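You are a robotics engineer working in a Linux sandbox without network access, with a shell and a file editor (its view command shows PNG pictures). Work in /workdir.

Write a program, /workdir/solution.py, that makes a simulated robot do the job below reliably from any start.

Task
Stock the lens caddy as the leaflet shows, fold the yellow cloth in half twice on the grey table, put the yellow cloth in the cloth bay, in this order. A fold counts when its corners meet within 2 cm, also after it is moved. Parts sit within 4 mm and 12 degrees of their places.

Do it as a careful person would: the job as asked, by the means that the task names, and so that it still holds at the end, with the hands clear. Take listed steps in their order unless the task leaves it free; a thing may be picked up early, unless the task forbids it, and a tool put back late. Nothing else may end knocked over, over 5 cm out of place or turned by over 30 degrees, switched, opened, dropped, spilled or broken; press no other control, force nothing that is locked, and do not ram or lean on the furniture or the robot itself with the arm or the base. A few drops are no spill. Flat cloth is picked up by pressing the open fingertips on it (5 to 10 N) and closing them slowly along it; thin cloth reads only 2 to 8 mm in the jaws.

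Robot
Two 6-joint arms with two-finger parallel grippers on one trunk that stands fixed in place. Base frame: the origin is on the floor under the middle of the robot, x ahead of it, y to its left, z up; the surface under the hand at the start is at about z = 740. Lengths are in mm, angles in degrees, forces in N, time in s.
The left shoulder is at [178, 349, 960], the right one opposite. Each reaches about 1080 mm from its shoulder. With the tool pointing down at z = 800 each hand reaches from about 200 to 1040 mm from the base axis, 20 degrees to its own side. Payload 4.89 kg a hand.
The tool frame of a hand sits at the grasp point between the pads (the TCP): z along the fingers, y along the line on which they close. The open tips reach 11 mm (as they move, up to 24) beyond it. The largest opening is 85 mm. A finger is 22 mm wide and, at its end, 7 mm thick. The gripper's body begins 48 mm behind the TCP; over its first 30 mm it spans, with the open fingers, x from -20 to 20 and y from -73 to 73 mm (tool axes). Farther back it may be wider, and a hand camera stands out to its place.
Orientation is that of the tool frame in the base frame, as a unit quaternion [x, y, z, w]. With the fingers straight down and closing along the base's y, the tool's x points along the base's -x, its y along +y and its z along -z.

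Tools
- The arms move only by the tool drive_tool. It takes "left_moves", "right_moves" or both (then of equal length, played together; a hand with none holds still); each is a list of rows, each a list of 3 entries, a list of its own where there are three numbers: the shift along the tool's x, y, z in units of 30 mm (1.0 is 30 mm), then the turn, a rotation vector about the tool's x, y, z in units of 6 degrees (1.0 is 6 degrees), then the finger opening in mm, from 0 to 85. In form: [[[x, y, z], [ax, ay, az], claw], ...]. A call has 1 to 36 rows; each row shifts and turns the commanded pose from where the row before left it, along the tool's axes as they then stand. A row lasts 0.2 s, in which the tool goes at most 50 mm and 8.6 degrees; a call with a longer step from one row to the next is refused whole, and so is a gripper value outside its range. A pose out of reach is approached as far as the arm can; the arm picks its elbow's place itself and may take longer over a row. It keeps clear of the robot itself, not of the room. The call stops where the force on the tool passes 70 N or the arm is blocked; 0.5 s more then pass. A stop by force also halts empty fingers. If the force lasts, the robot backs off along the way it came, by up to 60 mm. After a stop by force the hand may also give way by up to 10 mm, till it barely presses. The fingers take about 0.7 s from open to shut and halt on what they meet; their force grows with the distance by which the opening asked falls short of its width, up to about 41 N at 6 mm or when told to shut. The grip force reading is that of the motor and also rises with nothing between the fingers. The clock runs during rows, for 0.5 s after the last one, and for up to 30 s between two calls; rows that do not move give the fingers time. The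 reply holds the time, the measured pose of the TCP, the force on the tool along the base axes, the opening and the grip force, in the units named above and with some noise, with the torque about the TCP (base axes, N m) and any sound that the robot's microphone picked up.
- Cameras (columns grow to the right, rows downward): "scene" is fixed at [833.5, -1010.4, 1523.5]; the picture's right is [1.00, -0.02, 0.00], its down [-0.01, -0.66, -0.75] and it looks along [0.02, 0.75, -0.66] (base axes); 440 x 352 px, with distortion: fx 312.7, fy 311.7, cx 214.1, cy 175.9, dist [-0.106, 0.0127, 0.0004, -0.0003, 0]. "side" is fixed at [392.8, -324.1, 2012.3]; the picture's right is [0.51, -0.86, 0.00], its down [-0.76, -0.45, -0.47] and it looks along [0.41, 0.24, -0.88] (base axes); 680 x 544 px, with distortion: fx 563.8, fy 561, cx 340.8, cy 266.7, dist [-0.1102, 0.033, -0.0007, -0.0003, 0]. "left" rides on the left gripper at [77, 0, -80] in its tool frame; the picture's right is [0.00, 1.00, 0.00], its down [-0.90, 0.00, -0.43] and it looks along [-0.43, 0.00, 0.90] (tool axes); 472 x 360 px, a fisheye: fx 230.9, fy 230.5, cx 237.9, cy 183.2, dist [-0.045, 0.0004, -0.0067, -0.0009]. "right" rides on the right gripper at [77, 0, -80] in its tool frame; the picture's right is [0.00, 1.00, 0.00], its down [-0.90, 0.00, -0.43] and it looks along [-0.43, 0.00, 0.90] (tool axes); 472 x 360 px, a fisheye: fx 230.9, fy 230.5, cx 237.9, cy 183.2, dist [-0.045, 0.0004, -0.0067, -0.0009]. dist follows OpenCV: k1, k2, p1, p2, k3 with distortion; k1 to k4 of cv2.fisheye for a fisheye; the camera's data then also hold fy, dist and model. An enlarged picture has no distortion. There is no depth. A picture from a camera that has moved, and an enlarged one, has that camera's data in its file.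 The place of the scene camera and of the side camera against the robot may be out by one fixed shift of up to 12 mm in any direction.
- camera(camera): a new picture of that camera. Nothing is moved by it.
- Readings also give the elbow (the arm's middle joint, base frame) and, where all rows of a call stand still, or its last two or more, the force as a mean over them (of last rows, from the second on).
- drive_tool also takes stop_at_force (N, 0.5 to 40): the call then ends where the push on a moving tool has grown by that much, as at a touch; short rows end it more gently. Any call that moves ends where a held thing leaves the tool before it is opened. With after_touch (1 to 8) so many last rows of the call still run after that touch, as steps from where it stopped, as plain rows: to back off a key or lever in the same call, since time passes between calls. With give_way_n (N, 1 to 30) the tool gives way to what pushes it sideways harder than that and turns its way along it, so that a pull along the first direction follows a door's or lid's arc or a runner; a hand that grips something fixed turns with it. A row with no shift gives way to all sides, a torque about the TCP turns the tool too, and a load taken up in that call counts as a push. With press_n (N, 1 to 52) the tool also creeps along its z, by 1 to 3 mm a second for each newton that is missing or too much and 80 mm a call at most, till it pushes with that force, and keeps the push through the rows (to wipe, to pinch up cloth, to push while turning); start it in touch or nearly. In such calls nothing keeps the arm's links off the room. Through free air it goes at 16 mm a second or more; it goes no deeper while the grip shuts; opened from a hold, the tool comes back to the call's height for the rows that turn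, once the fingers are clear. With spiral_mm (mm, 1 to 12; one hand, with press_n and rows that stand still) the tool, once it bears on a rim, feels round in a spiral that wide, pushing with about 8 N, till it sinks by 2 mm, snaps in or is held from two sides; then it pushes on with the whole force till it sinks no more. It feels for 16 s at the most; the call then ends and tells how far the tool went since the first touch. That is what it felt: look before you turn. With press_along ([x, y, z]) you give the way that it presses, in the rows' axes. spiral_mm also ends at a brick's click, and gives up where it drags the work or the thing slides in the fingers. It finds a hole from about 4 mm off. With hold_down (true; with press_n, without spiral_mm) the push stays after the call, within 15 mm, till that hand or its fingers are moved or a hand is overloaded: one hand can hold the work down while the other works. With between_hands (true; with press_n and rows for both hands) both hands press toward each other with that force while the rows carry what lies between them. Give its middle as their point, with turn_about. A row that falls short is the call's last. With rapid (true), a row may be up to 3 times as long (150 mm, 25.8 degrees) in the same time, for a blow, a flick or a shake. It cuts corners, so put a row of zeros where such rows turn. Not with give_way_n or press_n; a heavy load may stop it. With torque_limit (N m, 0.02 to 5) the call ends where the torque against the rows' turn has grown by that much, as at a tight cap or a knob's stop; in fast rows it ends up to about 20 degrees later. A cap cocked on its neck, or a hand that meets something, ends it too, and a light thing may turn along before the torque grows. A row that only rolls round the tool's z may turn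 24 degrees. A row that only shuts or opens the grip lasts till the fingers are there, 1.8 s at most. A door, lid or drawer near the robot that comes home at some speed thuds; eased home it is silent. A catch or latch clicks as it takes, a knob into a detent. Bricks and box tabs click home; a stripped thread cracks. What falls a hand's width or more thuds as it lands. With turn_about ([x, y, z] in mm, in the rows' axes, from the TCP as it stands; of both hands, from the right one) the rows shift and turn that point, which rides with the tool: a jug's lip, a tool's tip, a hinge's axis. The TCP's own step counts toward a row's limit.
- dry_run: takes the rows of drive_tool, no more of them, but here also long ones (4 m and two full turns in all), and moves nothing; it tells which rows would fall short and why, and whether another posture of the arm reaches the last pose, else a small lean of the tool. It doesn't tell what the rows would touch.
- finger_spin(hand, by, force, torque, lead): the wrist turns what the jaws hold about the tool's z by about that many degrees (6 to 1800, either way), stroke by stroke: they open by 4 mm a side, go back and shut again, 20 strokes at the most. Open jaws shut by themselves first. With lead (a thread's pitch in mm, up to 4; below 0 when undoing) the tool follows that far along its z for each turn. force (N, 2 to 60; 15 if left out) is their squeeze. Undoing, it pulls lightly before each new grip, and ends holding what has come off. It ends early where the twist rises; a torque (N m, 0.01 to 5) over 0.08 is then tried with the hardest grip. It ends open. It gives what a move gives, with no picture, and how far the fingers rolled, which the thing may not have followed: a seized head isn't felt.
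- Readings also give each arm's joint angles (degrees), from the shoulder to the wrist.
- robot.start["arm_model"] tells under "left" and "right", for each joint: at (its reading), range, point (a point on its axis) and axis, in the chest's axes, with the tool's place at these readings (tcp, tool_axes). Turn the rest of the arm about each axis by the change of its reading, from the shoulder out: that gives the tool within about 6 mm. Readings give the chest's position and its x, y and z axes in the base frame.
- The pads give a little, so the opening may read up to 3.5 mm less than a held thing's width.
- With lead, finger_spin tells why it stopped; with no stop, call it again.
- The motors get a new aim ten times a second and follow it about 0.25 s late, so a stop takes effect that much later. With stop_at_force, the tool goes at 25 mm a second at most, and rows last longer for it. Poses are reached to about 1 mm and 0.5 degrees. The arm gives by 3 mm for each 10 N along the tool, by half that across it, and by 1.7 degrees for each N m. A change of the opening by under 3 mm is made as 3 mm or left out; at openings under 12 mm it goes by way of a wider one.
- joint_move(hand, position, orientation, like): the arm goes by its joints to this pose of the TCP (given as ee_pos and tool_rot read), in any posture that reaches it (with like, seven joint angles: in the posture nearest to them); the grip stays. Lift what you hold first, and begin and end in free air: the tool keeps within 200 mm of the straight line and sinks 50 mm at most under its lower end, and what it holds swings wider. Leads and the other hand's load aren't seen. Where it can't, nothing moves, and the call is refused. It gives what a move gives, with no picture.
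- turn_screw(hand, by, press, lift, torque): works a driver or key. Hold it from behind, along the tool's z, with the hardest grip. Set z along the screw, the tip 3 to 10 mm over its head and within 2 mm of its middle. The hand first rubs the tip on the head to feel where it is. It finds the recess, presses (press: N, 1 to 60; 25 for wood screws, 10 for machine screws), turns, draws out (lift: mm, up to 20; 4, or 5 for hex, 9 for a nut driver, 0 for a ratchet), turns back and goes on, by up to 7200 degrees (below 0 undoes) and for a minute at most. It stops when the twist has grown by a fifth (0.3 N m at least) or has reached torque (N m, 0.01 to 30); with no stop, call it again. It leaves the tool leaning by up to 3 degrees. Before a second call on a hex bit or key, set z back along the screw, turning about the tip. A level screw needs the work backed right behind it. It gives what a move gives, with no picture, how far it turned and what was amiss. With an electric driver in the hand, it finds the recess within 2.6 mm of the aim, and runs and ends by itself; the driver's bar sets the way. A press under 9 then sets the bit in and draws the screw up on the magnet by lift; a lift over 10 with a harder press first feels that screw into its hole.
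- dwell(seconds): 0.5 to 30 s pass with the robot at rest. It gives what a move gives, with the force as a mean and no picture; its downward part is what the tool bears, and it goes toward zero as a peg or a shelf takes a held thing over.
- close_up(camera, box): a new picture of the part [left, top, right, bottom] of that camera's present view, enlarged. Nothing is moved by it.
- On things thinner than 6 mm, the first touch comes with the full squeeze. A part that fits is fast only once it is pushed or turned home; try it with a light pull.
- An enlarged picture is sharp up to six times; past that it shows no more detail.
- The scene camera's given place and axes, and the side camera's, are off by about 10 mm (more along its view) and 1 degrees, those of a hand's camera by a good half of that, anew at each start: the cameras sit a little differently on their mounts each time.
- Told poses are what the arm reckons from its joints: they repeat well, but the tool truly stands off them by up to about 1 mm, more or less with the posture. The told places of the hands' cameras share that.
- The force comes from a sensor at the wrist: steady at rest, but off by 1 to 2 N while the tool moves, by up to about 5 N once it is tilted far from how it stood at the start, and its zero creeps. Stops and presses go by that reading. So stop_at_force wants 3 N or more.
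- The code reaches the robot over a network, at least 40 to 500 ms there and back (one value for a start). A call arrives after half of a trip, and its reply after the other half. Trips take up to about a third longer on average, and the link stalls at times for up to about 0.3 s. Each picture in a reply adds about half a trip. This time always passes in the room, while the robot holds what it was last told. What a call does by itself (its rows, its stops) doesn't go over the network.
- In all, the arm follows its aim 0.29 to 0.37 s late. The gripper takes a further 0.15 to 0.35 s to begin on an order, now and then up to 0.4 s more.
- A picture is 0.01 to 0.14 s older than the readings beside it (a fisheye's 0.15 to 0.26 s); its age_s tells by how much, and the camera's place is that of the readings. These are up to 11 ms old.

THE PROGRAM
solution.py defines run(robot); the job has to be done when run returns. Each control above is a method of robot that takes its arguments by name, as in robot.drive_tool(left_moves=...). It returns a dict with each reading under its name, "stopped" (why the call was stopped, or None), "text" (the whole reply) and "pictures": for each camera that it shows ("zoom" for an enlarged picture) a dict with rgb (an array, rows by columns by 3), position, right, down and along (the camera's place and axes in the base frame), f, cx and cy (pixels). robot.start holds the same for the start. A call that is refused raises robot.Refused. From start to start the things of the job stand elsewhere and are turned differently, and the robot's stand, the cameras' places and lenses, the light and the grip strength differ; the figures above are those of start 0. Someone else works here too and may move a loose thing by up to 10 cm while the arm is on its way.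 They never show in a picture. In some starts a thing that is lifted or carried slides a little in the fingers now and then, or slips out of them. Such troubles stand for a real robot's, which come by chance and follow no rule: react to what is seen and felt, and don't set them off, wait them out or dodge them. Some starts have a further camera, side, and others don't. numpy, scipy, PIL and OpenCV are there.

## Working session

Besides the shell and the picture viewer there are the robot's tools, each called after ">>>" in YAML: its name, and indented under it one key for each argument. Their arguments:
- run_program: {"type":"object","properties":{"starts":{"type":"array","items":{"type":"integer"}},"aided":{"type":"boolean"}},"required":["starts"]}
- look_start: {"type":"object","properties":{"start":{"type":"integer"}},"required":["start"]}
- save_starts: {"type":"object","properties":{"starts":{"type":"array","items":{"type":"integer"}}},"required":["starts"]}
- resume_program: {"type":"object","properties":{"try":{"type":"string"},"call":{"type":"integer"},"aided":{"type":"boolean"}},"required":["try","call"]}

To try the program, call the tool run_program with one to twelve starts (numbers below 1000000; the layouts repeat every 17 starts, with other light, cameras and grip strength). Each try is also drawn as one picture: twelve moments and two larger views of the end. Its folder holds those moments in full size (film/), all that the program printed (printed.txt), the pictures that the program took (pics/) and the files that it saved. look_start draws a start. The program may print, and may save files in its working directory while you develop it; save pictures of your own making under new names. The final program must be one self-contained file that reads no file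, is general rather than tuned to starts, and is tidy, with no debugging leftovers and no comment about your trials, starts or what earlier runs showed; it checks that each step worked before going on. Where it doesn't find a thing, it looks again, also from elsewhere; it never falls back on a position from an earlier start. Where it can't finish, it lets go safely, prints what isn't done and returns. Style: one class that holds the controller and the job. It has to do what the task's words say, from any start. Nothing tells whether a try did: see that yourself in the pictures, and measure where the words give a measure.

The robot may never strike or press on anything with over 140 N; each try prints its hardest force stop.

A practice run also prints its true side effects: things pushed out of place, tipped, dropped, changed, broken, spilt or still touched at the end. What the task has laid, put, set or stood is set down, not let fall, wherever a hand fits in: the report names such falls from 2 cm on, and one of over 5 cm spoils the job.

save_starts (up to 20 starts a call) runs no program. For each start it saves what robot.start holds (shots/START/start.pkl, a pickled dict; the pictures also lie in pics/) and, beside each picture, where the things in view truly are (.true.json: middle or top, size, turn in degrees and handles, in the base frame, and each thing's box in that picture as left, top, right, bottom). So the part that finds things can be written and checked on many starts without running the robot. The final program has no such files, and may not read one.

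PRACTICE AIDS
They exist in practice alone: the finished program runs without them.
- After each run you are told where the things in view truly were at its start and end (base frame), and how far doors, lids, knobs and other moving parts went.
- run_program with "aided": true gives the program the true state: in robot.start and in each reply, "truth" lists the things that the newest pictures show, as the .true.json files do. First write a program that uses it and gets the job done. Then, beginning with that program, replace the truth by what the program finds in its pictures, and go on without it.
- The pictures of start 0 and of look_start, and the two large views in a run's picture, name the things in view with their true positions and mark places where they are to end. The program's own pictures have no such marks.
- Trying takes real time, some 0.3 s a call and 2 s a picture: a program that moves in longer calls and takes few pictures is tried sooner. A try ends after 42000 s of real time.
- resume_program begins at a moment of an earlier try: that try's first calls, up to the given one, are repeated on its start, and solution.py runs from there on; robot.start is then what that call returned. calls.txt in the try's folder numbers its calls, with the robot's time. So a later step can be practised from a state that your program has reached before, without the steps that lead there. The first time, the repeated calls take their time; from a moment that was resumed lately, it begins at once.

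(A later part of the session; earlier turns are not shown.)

View /tmp/a.png

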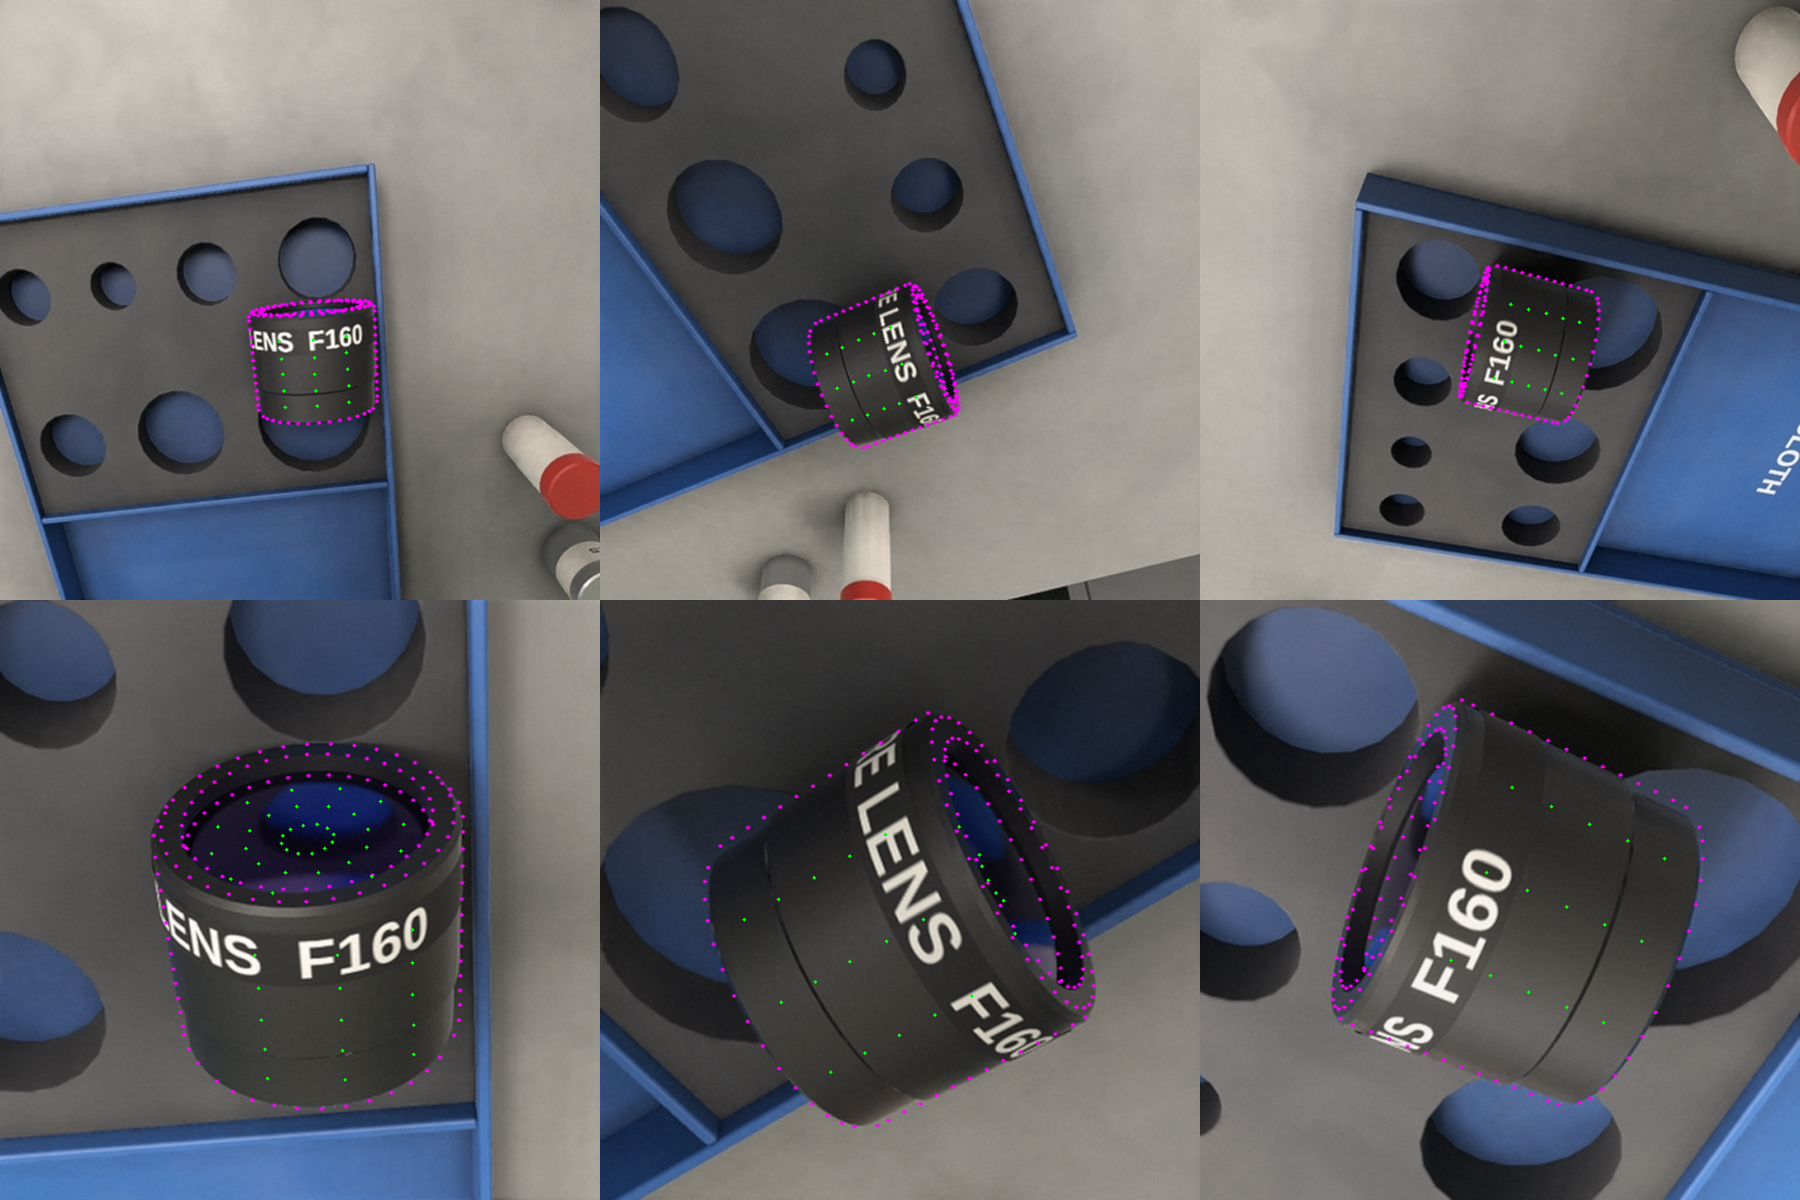

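```bash
cd /workdir && ls && wc -l src/*.py && cat src/45_spot.py
```

```text
__pycache__
at.sh
b.sh
base.py
build.sh
cal0.py
cal1.py
cal2.py
cx.py
dec.py
dec2.py
devlib.py
e0.py
e1.py
e10.py
e11.py
e12.py
e13.py
e14.py
e15.py
e16.py
e17.py
e18.py
e19.py
e2.py
e20.py
e21.py
e22.py
e3.py
e4.py
e5.py
e6.py
e7.py
e8.py
e9.py
ed.py
ex.py
ex_stock.py
final.py
final_049.py
fmt1.py
lg.sh
lib.py
mock.py
mock2.py
mock3.py
mont.py
mounts005.pkl
pics
replay.py
runs
seq.py
sh2.sh
shots
show.sh
solution.py
sq.py
src
src_old_0130
src_old_0320
src_old_0755
src_old_0810
src_old_1030
src_old_1300
src_old_1600
src_old_1900
src_old_2120
src_old_2150
start0
strip.py
t1.py
t10.py
t11.py
t12.py
t13.py
t2.py
t20.py
t21.py
t22.py
t23.py
t24.py
t25.py
t26.py
t27.py
t3.py
t30.py
t31.py
t32.py
t33.py
t34.py
t35.py
t36.py
t4.py
t40.py
t41.py
t42.py
t43.py
t44.py
t45.py
t46.py
t5.py
t50.py
t51.py
t6.py
t60.py
t61.py
t62.py
t63.py
t64.py
t65.py
t66.py
t7.py
t70.py
t71.py
t72.py
t73.py
t74.py
t75.py
t76.py
t8.py
t80.py
t81.py
t9.py
t90.py
t91.py
t92.py
t93.py
t94.py
v.py
   148 src/00_head.py
    41 src/05_init.py
   198 src/10_motion.py
    44 src/15_room.py
   240 src/20_camera.py
    66 src/25_table.py
    92 src/30_caddy.py
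    64 src/40_shapes.py
   216 src/45_spot.py
   371 src/50_stock.py
    56 src/55_arms.py
   174 src/60_cloth_see.py
   230 src/65_cloth_hands.py
   147 src/70_spread.py
   213 src/72_edge.py
   179 src/75_fold.py
   136 src/80_job.py
   139 src/dev.py
  2754 total
    def surface(self, name, body):
        """Points all over a part."""
        heights, radii = np.array([point[:2] for point in PARTS[name]["profile"]], float).T
        angle = np.linspace(0, 2 * np.pi, 16, endpoint=False)
        ring = np.stack([np.cos(angle), np.sin(angle), 0 * angle], -1)
        heights = np.maximum.accumulate(heights) + 1e-3 * np.arange(len(heights))
        points = [np.interp(z, heights, radii) * ring + z * UP for z in np.linspace(0, self.height(name), 13)]
        return body[0] + body[1].apply(np.concatenate(points))

    def without(self, picture, names):
        """The picture with these parts marked as hiding what lies behind them."""
        clear = picture["open"].copy()
        for name in names:
            pixels = np.clip(self.project(picture, self.surface(name, self.parts[name])), -3000, 3000)
            hull = cv2.convexHull(pixels.astype(np.int32))
            cv2.fillConvexPoly(clear, hull, 0.0)
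            cv2.polylines(clear, [hull], True, 0.0, 3)
        return dict(picture, open=clear)

    def shows(self, picture, points):
        """Whether the points are in view, not far off and not behind the fingers."""
        points = np.atleast_2d(points)
        near = np.linalg.norm(points - picture["eye"], axis=-1) < 620
        return np.mean(near & (self.sample(picture["open"], self.project(picture, points)) > 0.99)) > 0.8

    def hints(self, name, pictures, level, count):
        """The places on a level over the table at which the pictures agree on a part's telling colour."""
        grid = self.plane(self.table[0], self.table[1], 4.0, TABLE_Z + level)
        hint = self.share(pictures, [self.coloured(picture, PARTS[name]["mark"][0]) for picture in pictures], grid)[0]
        hint = ndimage.gaussian_filter(hint, 1.5) - 0.7 * ndimage.gaussian_filter(hint, 9.0)
        peaks = (hint == ndimage.maximum_filter(hint, 7)) & (hint > 0.1) & self.vacant(grid)
        on_cloth = np.linalg.norm(grid[peaks][:, None, :2] - self.heap[:, :2], axis=-1).min(1, initial=99) < 9
        return grid[peaks][np.argsort(0.3 * on_cloth - hint[peaks])[:count]]

    def vacant(self, places):
        """Which places lie left of the leaflet and aren't taken by a part that is known."""
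        vacant = places[..., 1] > self.table[1][1] - PARTS_REACH
        for name, body in self.parts.items():
            middle = body[0] + body[1].apply(self.height(name) / 2 * UP)
            vacant &= np.linalg.norm(places[..., :2] - middle[:2], axis=-1) > PARTS[name]["hole"][2] + 8
        return vacant

    def candidates(self, name, pictures, ways, levels):
        """Guesses at a part that rests in one of these ways, with scores; the best first.

        A part with a telling colour is sought where that shows on these levels, any other all over the table.
        """
        if PARTS[name]["mark"][0]:
            places, span = np.vstack([self.hints(name, pictures, level, 6 // len(levels)) for level in levels]), 16
        else:
            low = np.r_[self.table[0][0], self.table[1][1] - PARTS_REACH]
            places, span = self.plane(low + 30, self.table[1] + 29, 60.0, TABLE_Z).reshape(-1, 3), 32
        guesses = [self.resting(name, place, *way) for place in places for way in ways]
        found = self.rate(name, pictures, guesses, span, 4.0 if len(ways) > 1 else 3.2)
        return [(score, body) for score, body in found if self.vacant(self.mark(name, body))]

    @staticmethod
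    def mark(name, body):
        return body[0] + body[1].apply(PARTS[name]["mark"][1] * UP)

    def rate(self, name, pictures, bodies, span, pitch):
        """Shifts each guess at a part to where the pictures together fit it best; the best first, with scores."""
        shifts = self.plane((-span, -span), (span + 0.1, span + 0.1), pitch, 0).reshape(-1, 3)
        shape, found = self.part_shape(name), []
        for body in bodies:
            views = [picture for picture in pictures if self.shows(picture, body[0] + body[1].apply(30 * UP))]
            views = sorted(views, key=lambda picture: np.linalg.norm(picture["eye"] - body[0]))[:4]
            if views:
                scores = sum(self.sweep(picture, shape, body, shifts, pitch) for picture in views) / (len(views) + 0.4)
                found.append((scores.max(), (body[0] + shifts[scores.argmax()], body[1])))
        return sorted(found, key=lambda entry: -entry[0])

    def resting(self, name, mark, heading, tilt):
        """A part tilted towards a heading, with its mark over this place and its lowest point on the ground."""
        rotation = Rotation.from_euler("ZY", [heading, tilt], degrees=True)
        foot = mark - rotation.apply(PARTS[name]["mark"][1] * UP)
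        points = self.surface(name, (foot, rotation))
        lowest = points[points[:, 2].argmin()]
        return foot + (self.ground(mark if tilt % 90 == 0 else lowest) - lowest[2]) * UP, rotation

    def spot_part(self, name, pictures):
        """A part that stands upright, or None."""
        found = self.rate(name, pictures, [(self.hole(name), Rotation.identity())], 0, 3.0)
        found += self.candidates(name, pictures, [(0, 0)], [PARTS[name]["mark"][1]])
        found.sort(key=lambda entry: -entry[0])
        self.note("spot", name, [(round(float(s), 2), b[0].round().tolist()) for s, b in found[:3]])
        for score, body in found[:4]:
            body = body if score > 0.45 else score > 0.2 and self.inspect(name, body, 12)
            if body:
                return body
        return None

    def spot_fallen(self, name, pictures):
        """A part that lies, leans or stands on its head, or None."""
        radius, tried = PARTS[name]["hole"][2], []
        ways = [(heading, 90) for heading in range(0, 360 if PARTS[name]["mark"][0] else 180, 20)] + [(0, 0), (0, 180)]
        for score, body in self.candidates(name, pictures, ways, [radius + 3, FOAM_TOP + radius]):
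            mark = self.mark(name, body)
            if len(tried) < 4 and score > 0.08 and all(np.linalg.norm(mark - other) > 50 for other in tried):
                tried.append(mark)
                self.note("fallen?", name, score, body[0], body[1].apply(UP))
                found = self.inspect_fallen(name, mark)
                if found:
                    return found
        return None

    def inspect_fallen(self, name, mark):
        """Looks from three sides at a part that may lie in any way near a place."""
        pictures = []
        for turn, lean in ((0, 0), (70, 22), (-70, 22)):
            if self.go_see(mark, 280, turn, lean):
                pictures.append(self.without(self.look(WORKER, mark + 105 * AROUND), set(self.parts) - {name}))
        ways = [(heading, 90) for heading in range(0, 360, 10)] + [(0, 0), (0, 180)]
        ways += [(heading, tilt) for tilt in (15, 32, 50, 65, 78, 102, 115, 130) for heading in range(0, 360, 20)]
        guesses = [self.resting(name, mark, *way) for way in ways]
        guesses += [(foot + lift * UP, rotation) for foot, rotation in guesses[:36] for lift in (-18, 10, 20)]
        shape, fits = self.part_shape(name), []
        for _, body in self.rate(name, pictures, guesses, 16, 4.0)[:10]:
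            for reach in (5.0, 3.0, 1.5, 1.0):
                matches = [self.match(picture, shape, body, reach) for picture in pictures]
                body, quality = self.solve(matches, body, [5, 5, 5, 8, 8, 0], body[1])
            fits += [(score * quality, body) for score, _ in self.rate(name, pictures, [body], 0, 1.5)]
        score, body = max(fits, key=lambda fit: fit[0], default=(0, None))
        for picture in pictures[:3] if body else ():
            self.note("fallen", name, score, body[0], body[1].apply(UP), picture=picture, shape=shape, body=body)
        return body if score > 0.22 else None

    def ground(self, place):
        """The height of what a thing at this place would stand on."""
        local = self.caddy[1].inv().apply(np.r_[place[:2], TABLE_Z] - self.caddy[0])
        if (np.abs(local[:2]) > CADDY_HALF).any():
            return TABLE_Z
        sunk = any(np.hypot(*(local[:2] - part["hole"][:2])) < part["hole"][2] / 2 for part in PARTS.values())
        return TABLE_Z + (CADDY_FLOOR if sunk or local[1] > BAY_MIDDLE[1] - BAY_HALF[1] else FOAM_TOP)

    def fit_part(self, name, picture, body, span):
        """An upright part as a picture shows it within span of a place, or None."""
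        shape = self.part_shape(name)
        nearer = [other for other, (place, _) in self.parts.items() if other != name
                  and np.linalg.norm(place - picture["eye"]) < np.linalg.norm(body[0] - picture["eye"])]
        picture = self.without(picture, nearer)
        for reach in (span, 2):
            found, score = self.search(picture, shape, body, reach, 2.0)
            found, quality = self.align(picture, shape, found, [2, 2, 0, 0, 0, 0])
            self.note("fit", name, reach, score, quality, found[0], picture=picture, shape=shape, body=found)
            if score > 0.22 and quality > 0.68:
                return found
        return None

    def go_see(self, point, distance, turn, lean):
        """Brings the working hand's camera to bear on a point; tells whether it could."""
        for more in range(0, 150, 25):
            pose = self.viewpoint(WORKER, point, distance + more, self.bearing(WORKER, point) + turn, lean)
            if pose is not None:
                return not self.travel(WORKER, pose, rest=2)
        return False

    def inspect(self, name, body, span):
        """Looks closely, from one side after another, for an upright part near a place."""
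        for turn in (0, 60, -60):
            if self.go_see(body[0] + 30 * UP, 250, turn, 25):
                found = self.fit_part(name, self.look(WORKER, self.around(name, body, span)), body, span)
                if found:
                    return found
        return None

    def around(self, name, body, span):
        """Points that bound a part wherever it is within span."""
        return (self.surface(name, body)[::4, None] + (span + 6) * AROUND).reshape(-1, 3)

    def find_caddy(self, pictures):
        """Finds the caddy anew, and with it the parts that it holds."""
        body = self.spot_caddy(pictures)
        if body is None:
            return False
        self.caddy = body
        return self.check_caddy() if self.mount[WORKER].any() else self.calibrate(WORKER)

    def check_caddy(self):
        """Looks, from one side after another, for the caddy near its place; tells whether it is there."""
        return any(self.go_see(self.in_caddy(FOAM_MIDDLE), 330, turn, 0) and self.follow_caddy(self.look(WORKER), 16)
                   for turn in (0, 70, -70))

    def follow_caddy(self, picture, span):
        """Brings the caddy's place up to date from a picture; tells whether the picture showed it."""
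        if self.held:
            self.carried()
        body, quality = self.fit_caddy(self.without(picture, self.parts), span)
        self.note("caddy", quality, body[0], body[1].as_euler("ZYX", degrees=True)[0], picture=self.without(picture, self.parts), shape=self.caddy_shape, body=body)
        if quality < 0.55:
            return False
        self.caddy = body
        self.parts.update({name: (self.hole(name), Rotation.identity()) for name in self.stocked})
        return True

    def find_things(self):
        """Finds the caddy, the cloth and every loose part anew."""
        self.parts = {}
        for _ in range(3):
            pictures = self.overview(WORKER)
            if self.find_caddy(pictures):
                break
        else:
            raise self.Unfinished("the caddy was not found")
        pictures = [self.mounted(picture, self.mount[WORKER]) for picture in pictures]
        table = self.spot_table(pictures)
        if table is not None and np.abs(table - self.table)[:, 0].max() < 30:
            self.table[:, 0] = table[:, 0]
        self.note("table", self.table)
        self.heap = self.spot_cloth(pictures)
        for spot in (self.spot_part, self.spot_fallen):
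            for name in sorted(PARTS, key=lambda name: PARTS[name]["mark"][0] is None):
                body = name not in self.parts and spot(name, pictures)
                if body:
                    self.parts[name] = body
```

```bash
cd /workdir && cat src/50_stock.py
```

```text
    # ------------------------------------------------------- stocking the caddy

    def obstacles(self, name):
        """Points on the caddy and on every part but this one."""
        top = self.plane(-CADDY_HALF, CADDY_HALF + 1, 7.0, CADDY_TOP).reshape(-1, 3)
        wall = (CADDY_HALF - np.abs(top[:, :2])).min(1) < 5
        foam = top[top[:, 1] < BAY_MIDDLE[1] - BAY_HALF[1]] - (CADDY_TOP - FOAM_TOP) * UP
        parts = [self.surface(other, body) for other, body in self.parts.items() if other != name]
        return np.vstack([self.in_caddy(top[wall]), self.in_caddy(foam), self.heap, *parts])

    def pads_at(self, place, width, yaw, pitch):
        """The pose that has the ends of the pads on both sides of a place, this wide apart."""
        pose = np.array([0, 0, 0, yaw, pitch, 0], float)
        pose[:3] = place - self.attitude(pose).apply((self.tip_length(width) - 10) * UP)
        return pose

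    def grasp(self, name, foot, yaw, pitch):
        """The pose that has an upright part at this place between the pads."""
        (height, width), lean = PARTS[name]["hold"], np.radians(abs(pitch))
        return self.pads_at(foot + (height + 10 * np.cos(lean) + 11 * np.sin(lean)) * UP, width, yaw, pitch)

    def room(self, pose, opening, points):
        """The room round the working hand on its way down to a pose, up to 12 mm; below zero it can't go there."""
        way = [self.raised(pose, by) for by in (0, 15, 35, 60, 125)]
        if self.corners(pose, opening)[:, 2].min() < TABLE_Z + 1:
            return -1.0
        if not all(self.fits(WORKER, passed, 0, opening) for passed in way):
            return -1.0
        return min(12.0, *(self.gap(passed, opening, points) for passed in way[:4]))

    def roomiest(self, name, pose_at, opening):
        """Of the poses that a function gives for each yaw, the one with the most room, and that room."""
        place = pose_at(0)[:3]
        points = self.obstacles(name)
        points = points[np.linalg.norm(points[:, :2] - place[:2], axis=1) < 260]
        poses = {turn: pose_at(self.bearing(WORKER, place) + turn) for turn in range(-140, 141, 10)}
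        rooms = {turn: self.room(pose, opening, points) - abs(turn - self.slant) / 100 for turn, pose in poses.items()}
        turn = max(rooms, key=rooms.get)
        return rooms[turn], poses[turn]

    def plan(self, name):
        """The pose and opening with which to pick a part so that it can also be set into its hole."""
        width, foot, plans = PARTS[name]["hold"][1], self.parts[name][0], []
        for pitch in (0, 10, -10, 20, -20, 30, 40):
            put = self.roomiest(name, lambda yaw: self.grasp(name, self.hole(name), yaw, pitch), width + RELEASE)[0]
            for spare in (18, 9):
                room, pose = self.roomiest(name, lambda yaw: self.grasp(name, foot, yaw, pitch), width + spare)
                if room > -0.9:
                    plans.append((min(room, put + 2, spare / 2) - abs(pitch) / 10, pose, width + spare))
            if plans and max(plan[0] for plan in plans) > 5:
                break
        self.note("plan", name, *max(plans, key=lambda plan: plan[0], default=[None]))
        return max(plans, key=lambda plan: plan[0])[1:] if plans else None

    def unmoved(self, picture):
        """Whether the loose parts in this picture still are where they were seen."""
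        for name, body in self.parts.items():
            clear = self.without(picture, set(self.parts) - {name})
            if name not in self.stocked and self.shows(clear, self.surface(name, body)):
                if self.search(picture, self.part_shape(name), body, 8, 2.0)[1] < 0.2:
                    self.note("moved", name, picture=picture, shape=self.part_shape(name), body=body)
                    return False
        return True

    def pick(self, name):
        """Takes an upright part up; tells whether it is in the hand."""
        found = self.inspect(name, self.parts[name], 14)
        if found is None or not self.unmoved(self.look(WORKER)):
            return False
        self.parts[name] = found
        plan = self.plan(name)
        if plan is None:
            return False
        pose, self.opening[WORKER] = plan
        height = PARTS[name]["hold"][0]
        if self.travel(WORKER, self.raised(pose, CARRY - height), pose[2] + CARRY, rest=2):
            return False
        for rise in (self.height(name) + 8 - height, 0):
            found = self.fit_part(name, self.look(WORKER, self.around(name, self.parts[name], 8)), self.parts[name], 8)
            if found is not None:
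                self.parts[name] = found
                pose = self.grasp(name, found[0], *pose[3:5])
            if found is None or self.lower(self.raised(pose, rise)) > 2:
                self.go(WORKER, self.raised(pose, CARRY))
                return False
        return self.take(name)

    def lower(self, pose, step=5.0):
        """Brings the working hand over a pose and down to it till it touches; returns the height left."""
        over = np.r_[pose[:2], self.pose(WORKER)[2], pose[3:]]
        self.go(WORKER, over, pose, step=step, rest=2, stop_at_force=6)
        return self.pose(WORKER)[2] - pose[2]

    def take(self, name):
        """Shuts the fingers on a part and lifts it; tells whether it came along."""
        self.jaws({WORKER: PARTS[name]["hold"][1] - SQUEEZE}, 5)
        self.note("grip", name, self.width(WORKER), self.now[WORKER + "_grip_force"], self.now[WORKER + "_force"])
        here, (foot, rotation) = self.pose(WORKER), self.parts[name]
        back = self.attitude(here).inv()
        axis = self.unit(back.apply(rotation.apply(UP)) * [1, 0, 1])
        swing = Rotation.from_euler("y", np.arctan2(axis[0], axis[2]))
        self.held, self.in_hand = name, (back.apply(foot - here[:3]) * [1, 0, 1], swing)
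        if self.holds():
            self.go(WORKER, self.raised(here, 10), step=5.0)
        if self.holds():
            self.go(WORKER, self.raised(here, TABLE_Z + CARRY - min(foot[2], here[2])), step=25.0, rest=2)
        return self.holds()

    def holds(self):
        """Whether the jaws still stand on the part. If they don't, the hand is opened and drawn up."""
        if self.held and "left the tool" in (self.now["stopped"] or ""):
            self.jaws({WORKER: self.opening[WORKER]}, 4)
        if self.held and not self.opening[WORKER] + 1.0 < self.width(WORKER) < PARTS[self.held]["hold"][1] + 7:
            self.note("LOST", self.held, self.width(WORKER), self.pose(WORKER))
            self.let_go()
        return self.held is not None

    def let_go(self):
        """Opens the fingers a little and draws them straight up."""
        self.jaws({WORKER: max(PARTS[self.held]["hold"][1], self.width(WORKER)) + RELEASE}, 4)
        self.held = None
        here = self.pose(WORKER)
        self.go(WORKER, self.raised(here, max(0.0, TABLE_Z + 165 - here[2])), step=25.0, rest=2)

    def borne(self, pose):
        """The held part as it stands in the room with the hand at a pose."""
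        rotation = self.attitude(pose)
        return pose[:3] + rotation.apply(self.in_hand[0]), rotation * self.in_hand[1]

    def carried(self):
        """Brings the held part's place up to date and returns it."""
        self.parts[self.held] = self.borne(self.pose(WORKER))
        return self.parts[self.held]

    def fit_held(self, picture):
        """Sees how far the part has slid in the fingers."""
        name = self.held
        pose, outline = self.pose(WORKER), self.part_shape(name)
        rotation = self.attitude(pose)
        foot, upright = self.carried()
        squash = max(0.0, 1 - (self.width(WORKER) + 1.2) / PARTS[name]["hold"][1])
        across = upright.inv().apply(rotation.apply([0, 1, 0]))

        def shape(picture, body):
            points, tangents, _ = outline(picture, body)
            points = points - squash * np.outer(points @ across, across)
            telling = np.abs(tangents @ across) > 0.6
            telling |= np.arange(len(points)) % 4 == 0
            return points[telling], tangents[telling], {}

        slides = self.plane((-8, -8), (8.1, 18), 1.0, 0)[..., [0, 2, 1]]
        scores = self.sweep(picture, shape, (foot, upright), rotation.apply(slides.reshape(-1, 3)), 1.0)
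        scores = scores.reshape(slides.shape[:2])
        peaks, fits = scores == ndimage.maximum_filter(scores, 4), []
        for slide in rotation.apply(slides[peaks][np.argsort(-scores[peaks])[:4]]):
            body = foot + slide, upright
            body, quality = self.align(picture, shape, body, [0.5, 0, 0.5, 0, 0, 0], (1.0,), rotation)
            score = self.sweep(picture, shape, body, np.zeros((1, 3)), 0.5)[0] + quality / 3
            fits.append((score - np.abs(upright.inv().apply(slide)) @ [0.035, 0.035, 0.003], body[0]))
        score, place = max(fits, key=lambda fit: fit[0])
        self.note("held", name, score, 0.0, rotation.inv().apply(place - foot), 0, self.width(WORKER), picture=picture, shape=shape, body=(place, upright))
        self.dev_held(name, picture, (place, upright), foot, upright)
        if score > 0.45:
            self.in_hand = rotation.inv().apply(place - pose[:3]), self.in_hand[1]
            self.carried()

    def placing(self, foot, yaw, tilt=0.0):
        """The pose at this yaw that has the held part's foot at a place, upright or at a tilt."""
        axis = self.in_hand[1].apply(UP)
        upright = np.degrees(np.arctan2(-axis[0], -axis[2]))
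        pose = np.array([0, 0, 0, yaw, upright - np.sign(upright) * tilt, 0])
        pose[:3] = foot - self.attitude(pose).apply(self.in_hand[0])
        return pose

    def insert(self):
        """Sets the held part into its hole; tells whether it went home."""
        name = self.held
        opening = PARTS[name]["hold"][1] + RELEASE
        for _ in range(2):
            room, pose = self.roomiest(name, lambda yaw: self.placing(self.hole(name), yaw), opening)
            pose = self.raised(pose, CARRY)
            if room < -0.9 or self.travel(WORKER, pose, pose[2], step=30.0, rest=2) or not self.holds():
                return False
            picture = self.look(WORKER)
            self.fit_held(picture)
            if self.follow_caddy(picture, 12):
                break
            self.find_things()
        else:
            return False
        for rise in (FOAM_TOP + 8, FOAM_TOP + 2):
            if self.lower(self.placing(self.hole(name) + rise * UP, pose[3])) > 2:
                self.go(WORKER, self.raised(self.pose(WORKER), 6), rest=2)
            if not self.holds():
                return False
            view = [self.around(name, self.carried(), 8), self.around(name, (self.hole(name), self.caddy[1]), 30)]
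            picture = self.look(WORKER, np.vstack(view))
            self.fit_held(picture)
            if not self.follow_caddy(picture, 4) and not self.follow_caddy(self.look(WORKER), 8):
                return False
        home = self.placing(self.hole(name), pose[3])
        self.settle(WORKER, self.raised(home, FOAM_TOP))
        left = self.lower(self.raised(home, -4), 2.0) - 4
        self.note("insert", name, self.pose(WORKER) - home, self.now[WORKER + "_force"])
        if left > SUNK and self.holds():
            down = self.attitude(home).inv().apply(-UP).tolist()
            self.drive({WORKER: self.still(WORKER, 4)}, press_n=9, spiral_mm=4, press_along=down)
            self.note("spiral", self.pose(WORKER) - home)
        return self.holds() and self.pose(WORKER)[2] < home[2] + SUNK

    def alone(self, name, picture):
        """The picture with the other parts that could stand before this one marked as hiding it."""
        tall = {other for other in self.parts if self.height(other) > self.height(name) - 25}
        return self.without(picture, tall - {name})

    def in_hole(self, name, picture):
        """Whether a picture shows a part standing at its hole."""
        home = self.hole(name), Rotation.identity()
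        score = self.search(self.alone(name, picture), self.part_shape(name), home, 6, 2.0)[1]
        self.note("in hole", name, score)
        return score > 0.3

    def seated(self, name, picture):
        """Whether a picture shows a part sitting upright at the bottom of its hole."""
        shape, home = self.part_shape(name), (self.hole(name), Rotation.identity())
        self.parts[name] = home
        clear = self.alone(name, picture)
        body, quality = self.align(clear, shape, home, [1, 1, 2, 1, 1, 0])
        score = self.sweep(clear, shape, body, np.zeros((1, 3)), 1.5)[0]
        top = self.height(name) * UP
        miss = body[0] + body[1].apply(top) - home[0] - top
        self.note("seated", name, score, quality, miss, self.tilt(body), picture=picture, shape=shape, body=body)
        return quality > 0.72 and score > 0.25 and np.hypot(*miss[:2]) < 5.5 and miss[2] < 8 and self.tilt(body) < 8

    def check_seat(self, name):
        """Looks, from one side after another, whether a part sits in its hole, and keeps the count."""
        home = self.hole(name), self.caddy[1]
        self.stocked.discard(name)
        for turn in (0, 90, -90):
            if (self.go_see(home[0] + 40 * UP, 240, turn, 15)
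                    and self.seated(name, self.look(WORKER, self.around(name, home, 15)))):
                self.stocked.add(name)
                return True
        return False

    def free_places(self, name, wanted):
        """Places on the table, those first that are near the hand and have the wanted room round them."""
        low = [self.table[0][0] + 70, self.table[1][1] - 680]
        places = self.plane(low, self.table[1] - 70, 20.0, TABLE_Z).reshape(-1, 3)
        free = np.linalg.norm(places[:, None, :2] - self.obstacles(name)[::3, :2], axis=-1).min(1)
        free *= [self.ground(place) == TABLE_Z for place in places]
        far = np.linalg.norm(places - self.pose(WORKER)[:3], axis=1)
        return places[np.argsort(far / 20 - np.minimum(free, wanted))]

    def set_down(self):
        """Stands the held part on the table, or, if it can't be turned so far, lays it so that it can next time."""
        name, here = self.held, self.pose(WORKER)
        self.go(WORKER, self.raised(here, max(0.0, TRAVEL_Z - here[2])), step=25.0, rest=2)
        if not self.holds():
            return
        self.fit_held(self.look(WORKER))
        tilt, radius = (0, 0) if abs(self.placing(here[:3], 0)[4]) < 72 else (90, PARTS[name]["hole"][2] - 1)
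        places, points, plans = self.free_places(name, 85 + tilt / 3), self.obstacles(name), []
        for place, turn in product(places[:90:3], (0, 35, -35, 70, -70, 105, -105, 140, -140)):
            pose = self.placing(place + radius * UP, self.bearing(WORKER, place) + turn, tilt)
            ease = self.room(pose, PARTS[name]["hold"][1] + RELEASE, points)
            if tilt:
                ease = min(ease, self.plan_fallen(name, self.borne(pose))[0] + 5) if ease > 3 else ease - 30
            plans.append((ease, pose))
            if ease > 8:
                break
        pose = max(plans, key=lambda plan: plan[0])[1]
        self.travel(WORKER, self.raised(pose, CARRY), step=25.0, rest=2)
        if self.holds():
            self.fit_held(self.look(WORKER))
            pose = self.placing(self.carried()[0] * [1, 1, 0] + (TABLE_Z + radius) * UP, pose[3], tilt)
            self.lower(self.raised(pose, 12))
            self.lower(self.raised(pose, -12), 2.0)
        if self.holds():
            self.note("set down", name, self.carried()[0], self.tilt(self.carried()), self.pose(WORKER))
            self.let_go()

    def plan_fallen(self, name, body):
        """The ease, room, pose and opening of the best grip on a fallen part: one that can turn it upright."""
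        height, width = PARTS[name]["hold"]
        axis, points, plans = body[1].apply(UP), self.obstacles(name), [(-np.inf, -1.0, None, None)]
        floor = max(TABLE_Z, self.surface(name, body)[:, 2].min()) + 2.5
        for yaw in self.wrap(self.heading(axis) + np.arange(0, 360, 30), self.bearing(WORKER, body[0])):
            ahead, aside, up = self.turn(-yaw).apply(axis)
            swing = np.degrees(np.arctan2(ahead, up))
            swing -= 90 * np.sign(swing) * (abs(swing) > 125)
            for pitch, along, spare in product(range(-60, 61, 10), (8, 0, 16), (22, 12)) if abs(aside) < 0.1 else ():
                awkward = max(abs(pitch), abs(pitch + swing)) if -66 < pitch + swing < 52 else 150 + abs(pitch)
                pose = self.pads_at(body[0] + (height + along) * axis, width, yaw, pitch)
                pose = self.raised(pose, max(0.0, floor - self.corners(pose, width)[:32, 2].min()))
                room = self.room(pose, width + spare, points)
                ease = min(room, spare / 2) - 10 * (room < 1) - awkward / 10 - abs(along - 8) / 8
                plans += [(ease, room, pose, width + spare)] if room >= 0 else []
        return max(plans, key=lambda plan: plan[0])

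    def clearance(self, points, others):
        """How far these points lie from the others and from the caddy, and well within the table's edges."""
        walls = np.abs(self.caddy[1].inv().apply(points - self.caddy[0])[:, :2]) - CADDY_HALF
        edges = np.min([points[:, :2] - self.table[0], self.table[1] - points[:, :2]]) - 35
        return min(walls.max(1).min(), edges, np.linalg.norm(points[:, None] - others, axis=-1).min())

    def plan_nudge(self, name):
        """The first and last pose of a push with the shut fingertips after which a part can be gripped, or None."""
        foot, rotation = self.parts[name]
        surface, points, pushes = self.surface(name, (foot, rotation)), self.obstacles(name), {}
        middle, least = np.r_[surface.mean(0)[:2], TABLE_Z + 4], min(self.clearance(surface, points), 15) - 8
        for angle, aside, turn in product(range(0, 360, 30), (0, 11, -11), (90, -90)):
            way = self.turn(self.heading(rotation.apply(UP)) + angle).apply(AROUND[0])
            track = middle + aside * np.cross(UP, way) + np.arange(-80, 0, 2)[:, None] * way
            start = track[np.argmax(np.linalg.norm(track[:, None, :2] - surface[:, :2], axis=-1).min(1) < 19) - 1]
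            pose = self.tips_at(start, self.wrap(self.heading(way) + turn, self.bearing(WORKER, start)))
            for length in range(0, 260, 20):
                end, shift = pose + np.r_[length * way, 0, 0, 0], max(0, length - 10) * way
                if self.clearance(surface[::3] + shift, points) < least or self.room(end, 0.0, points) < 1:
                    break
                if length % 40 == 20 and length > 40 and (angle, length) not in pushes:
                    pushes[angle, length] = self.plan_fallen(name, (foot + shift, rotation))[0] - length / 40, pose, end
        self.note("nudge", name, *max(pushes.values(), key=lambda push: push[0], default=[None]))
        return max(pushes.values(), key=lambda push: push[0])[1:] if pushes and self.ground(middle) == TABLE_Z else None

    def nudge(self, name):
        """Pushes a part that lies too close to other things away from them; tells whether the fingers get at it."""
        way = self.plan_nudge(name)
        if way is None:
            return False
        self.opening[WORKER] = 0.0
        if not self.travel(WORKER, self.raised(way[0], CARRY)) and self.lower(way[0]) < 4:
            self.go(WORKER, way[1], step=4.0, stop_at_force=6)
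        self.go(WORKER, self.raised(self.pose(WORKER), CARRY), step=25.0)
        return True

    def take_fallen(self, name):
        """Takes a fallen part up, or first makes room for that."""
        _, room, pose, opening = self.plan_fallen(name, self.parts[name])
        self.note("fallen plan", name, _, room, pose, opening)
        if room < 1 and self.nudge(name) or pose is None:
            return
        self.opening[WORKER] = opening
        if self.travel(WORKER, self.raised(pose, CARRY)) or self.lower(pose) > 4:
            self.go(WORKER, self.raised(pose, CARRY))
        else:
            self.take(name)

    def stock(self, name):
        """Puts one part into its hole; tells whether it sits there."""
        for attempt in range(10):
            self.slant = self.chance.uniform(-60, 60) * (attempt > 1)
            if attempt or name not in self.parts:
                self.opening[WORKER] = 85.0
                self.note("again", name, picture=self.look(WORKER))
                self.find_things()
            if name not in self.parts:
                if attempt > 1:
                    return False
            elif np.linalg.norm(self.parts[name][0] - self.hole(name)) < 6 and self.check_seat(name):
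                return True
            elif self.tilt(self.parts[name]) > 8:
                self.take_fallen(name)
            elif self.pick(name) and self.insert():
                self.let_go()
                if self.check_seat(name):
                    return True
            if self.holds():
                self.set_down()
        return False
```

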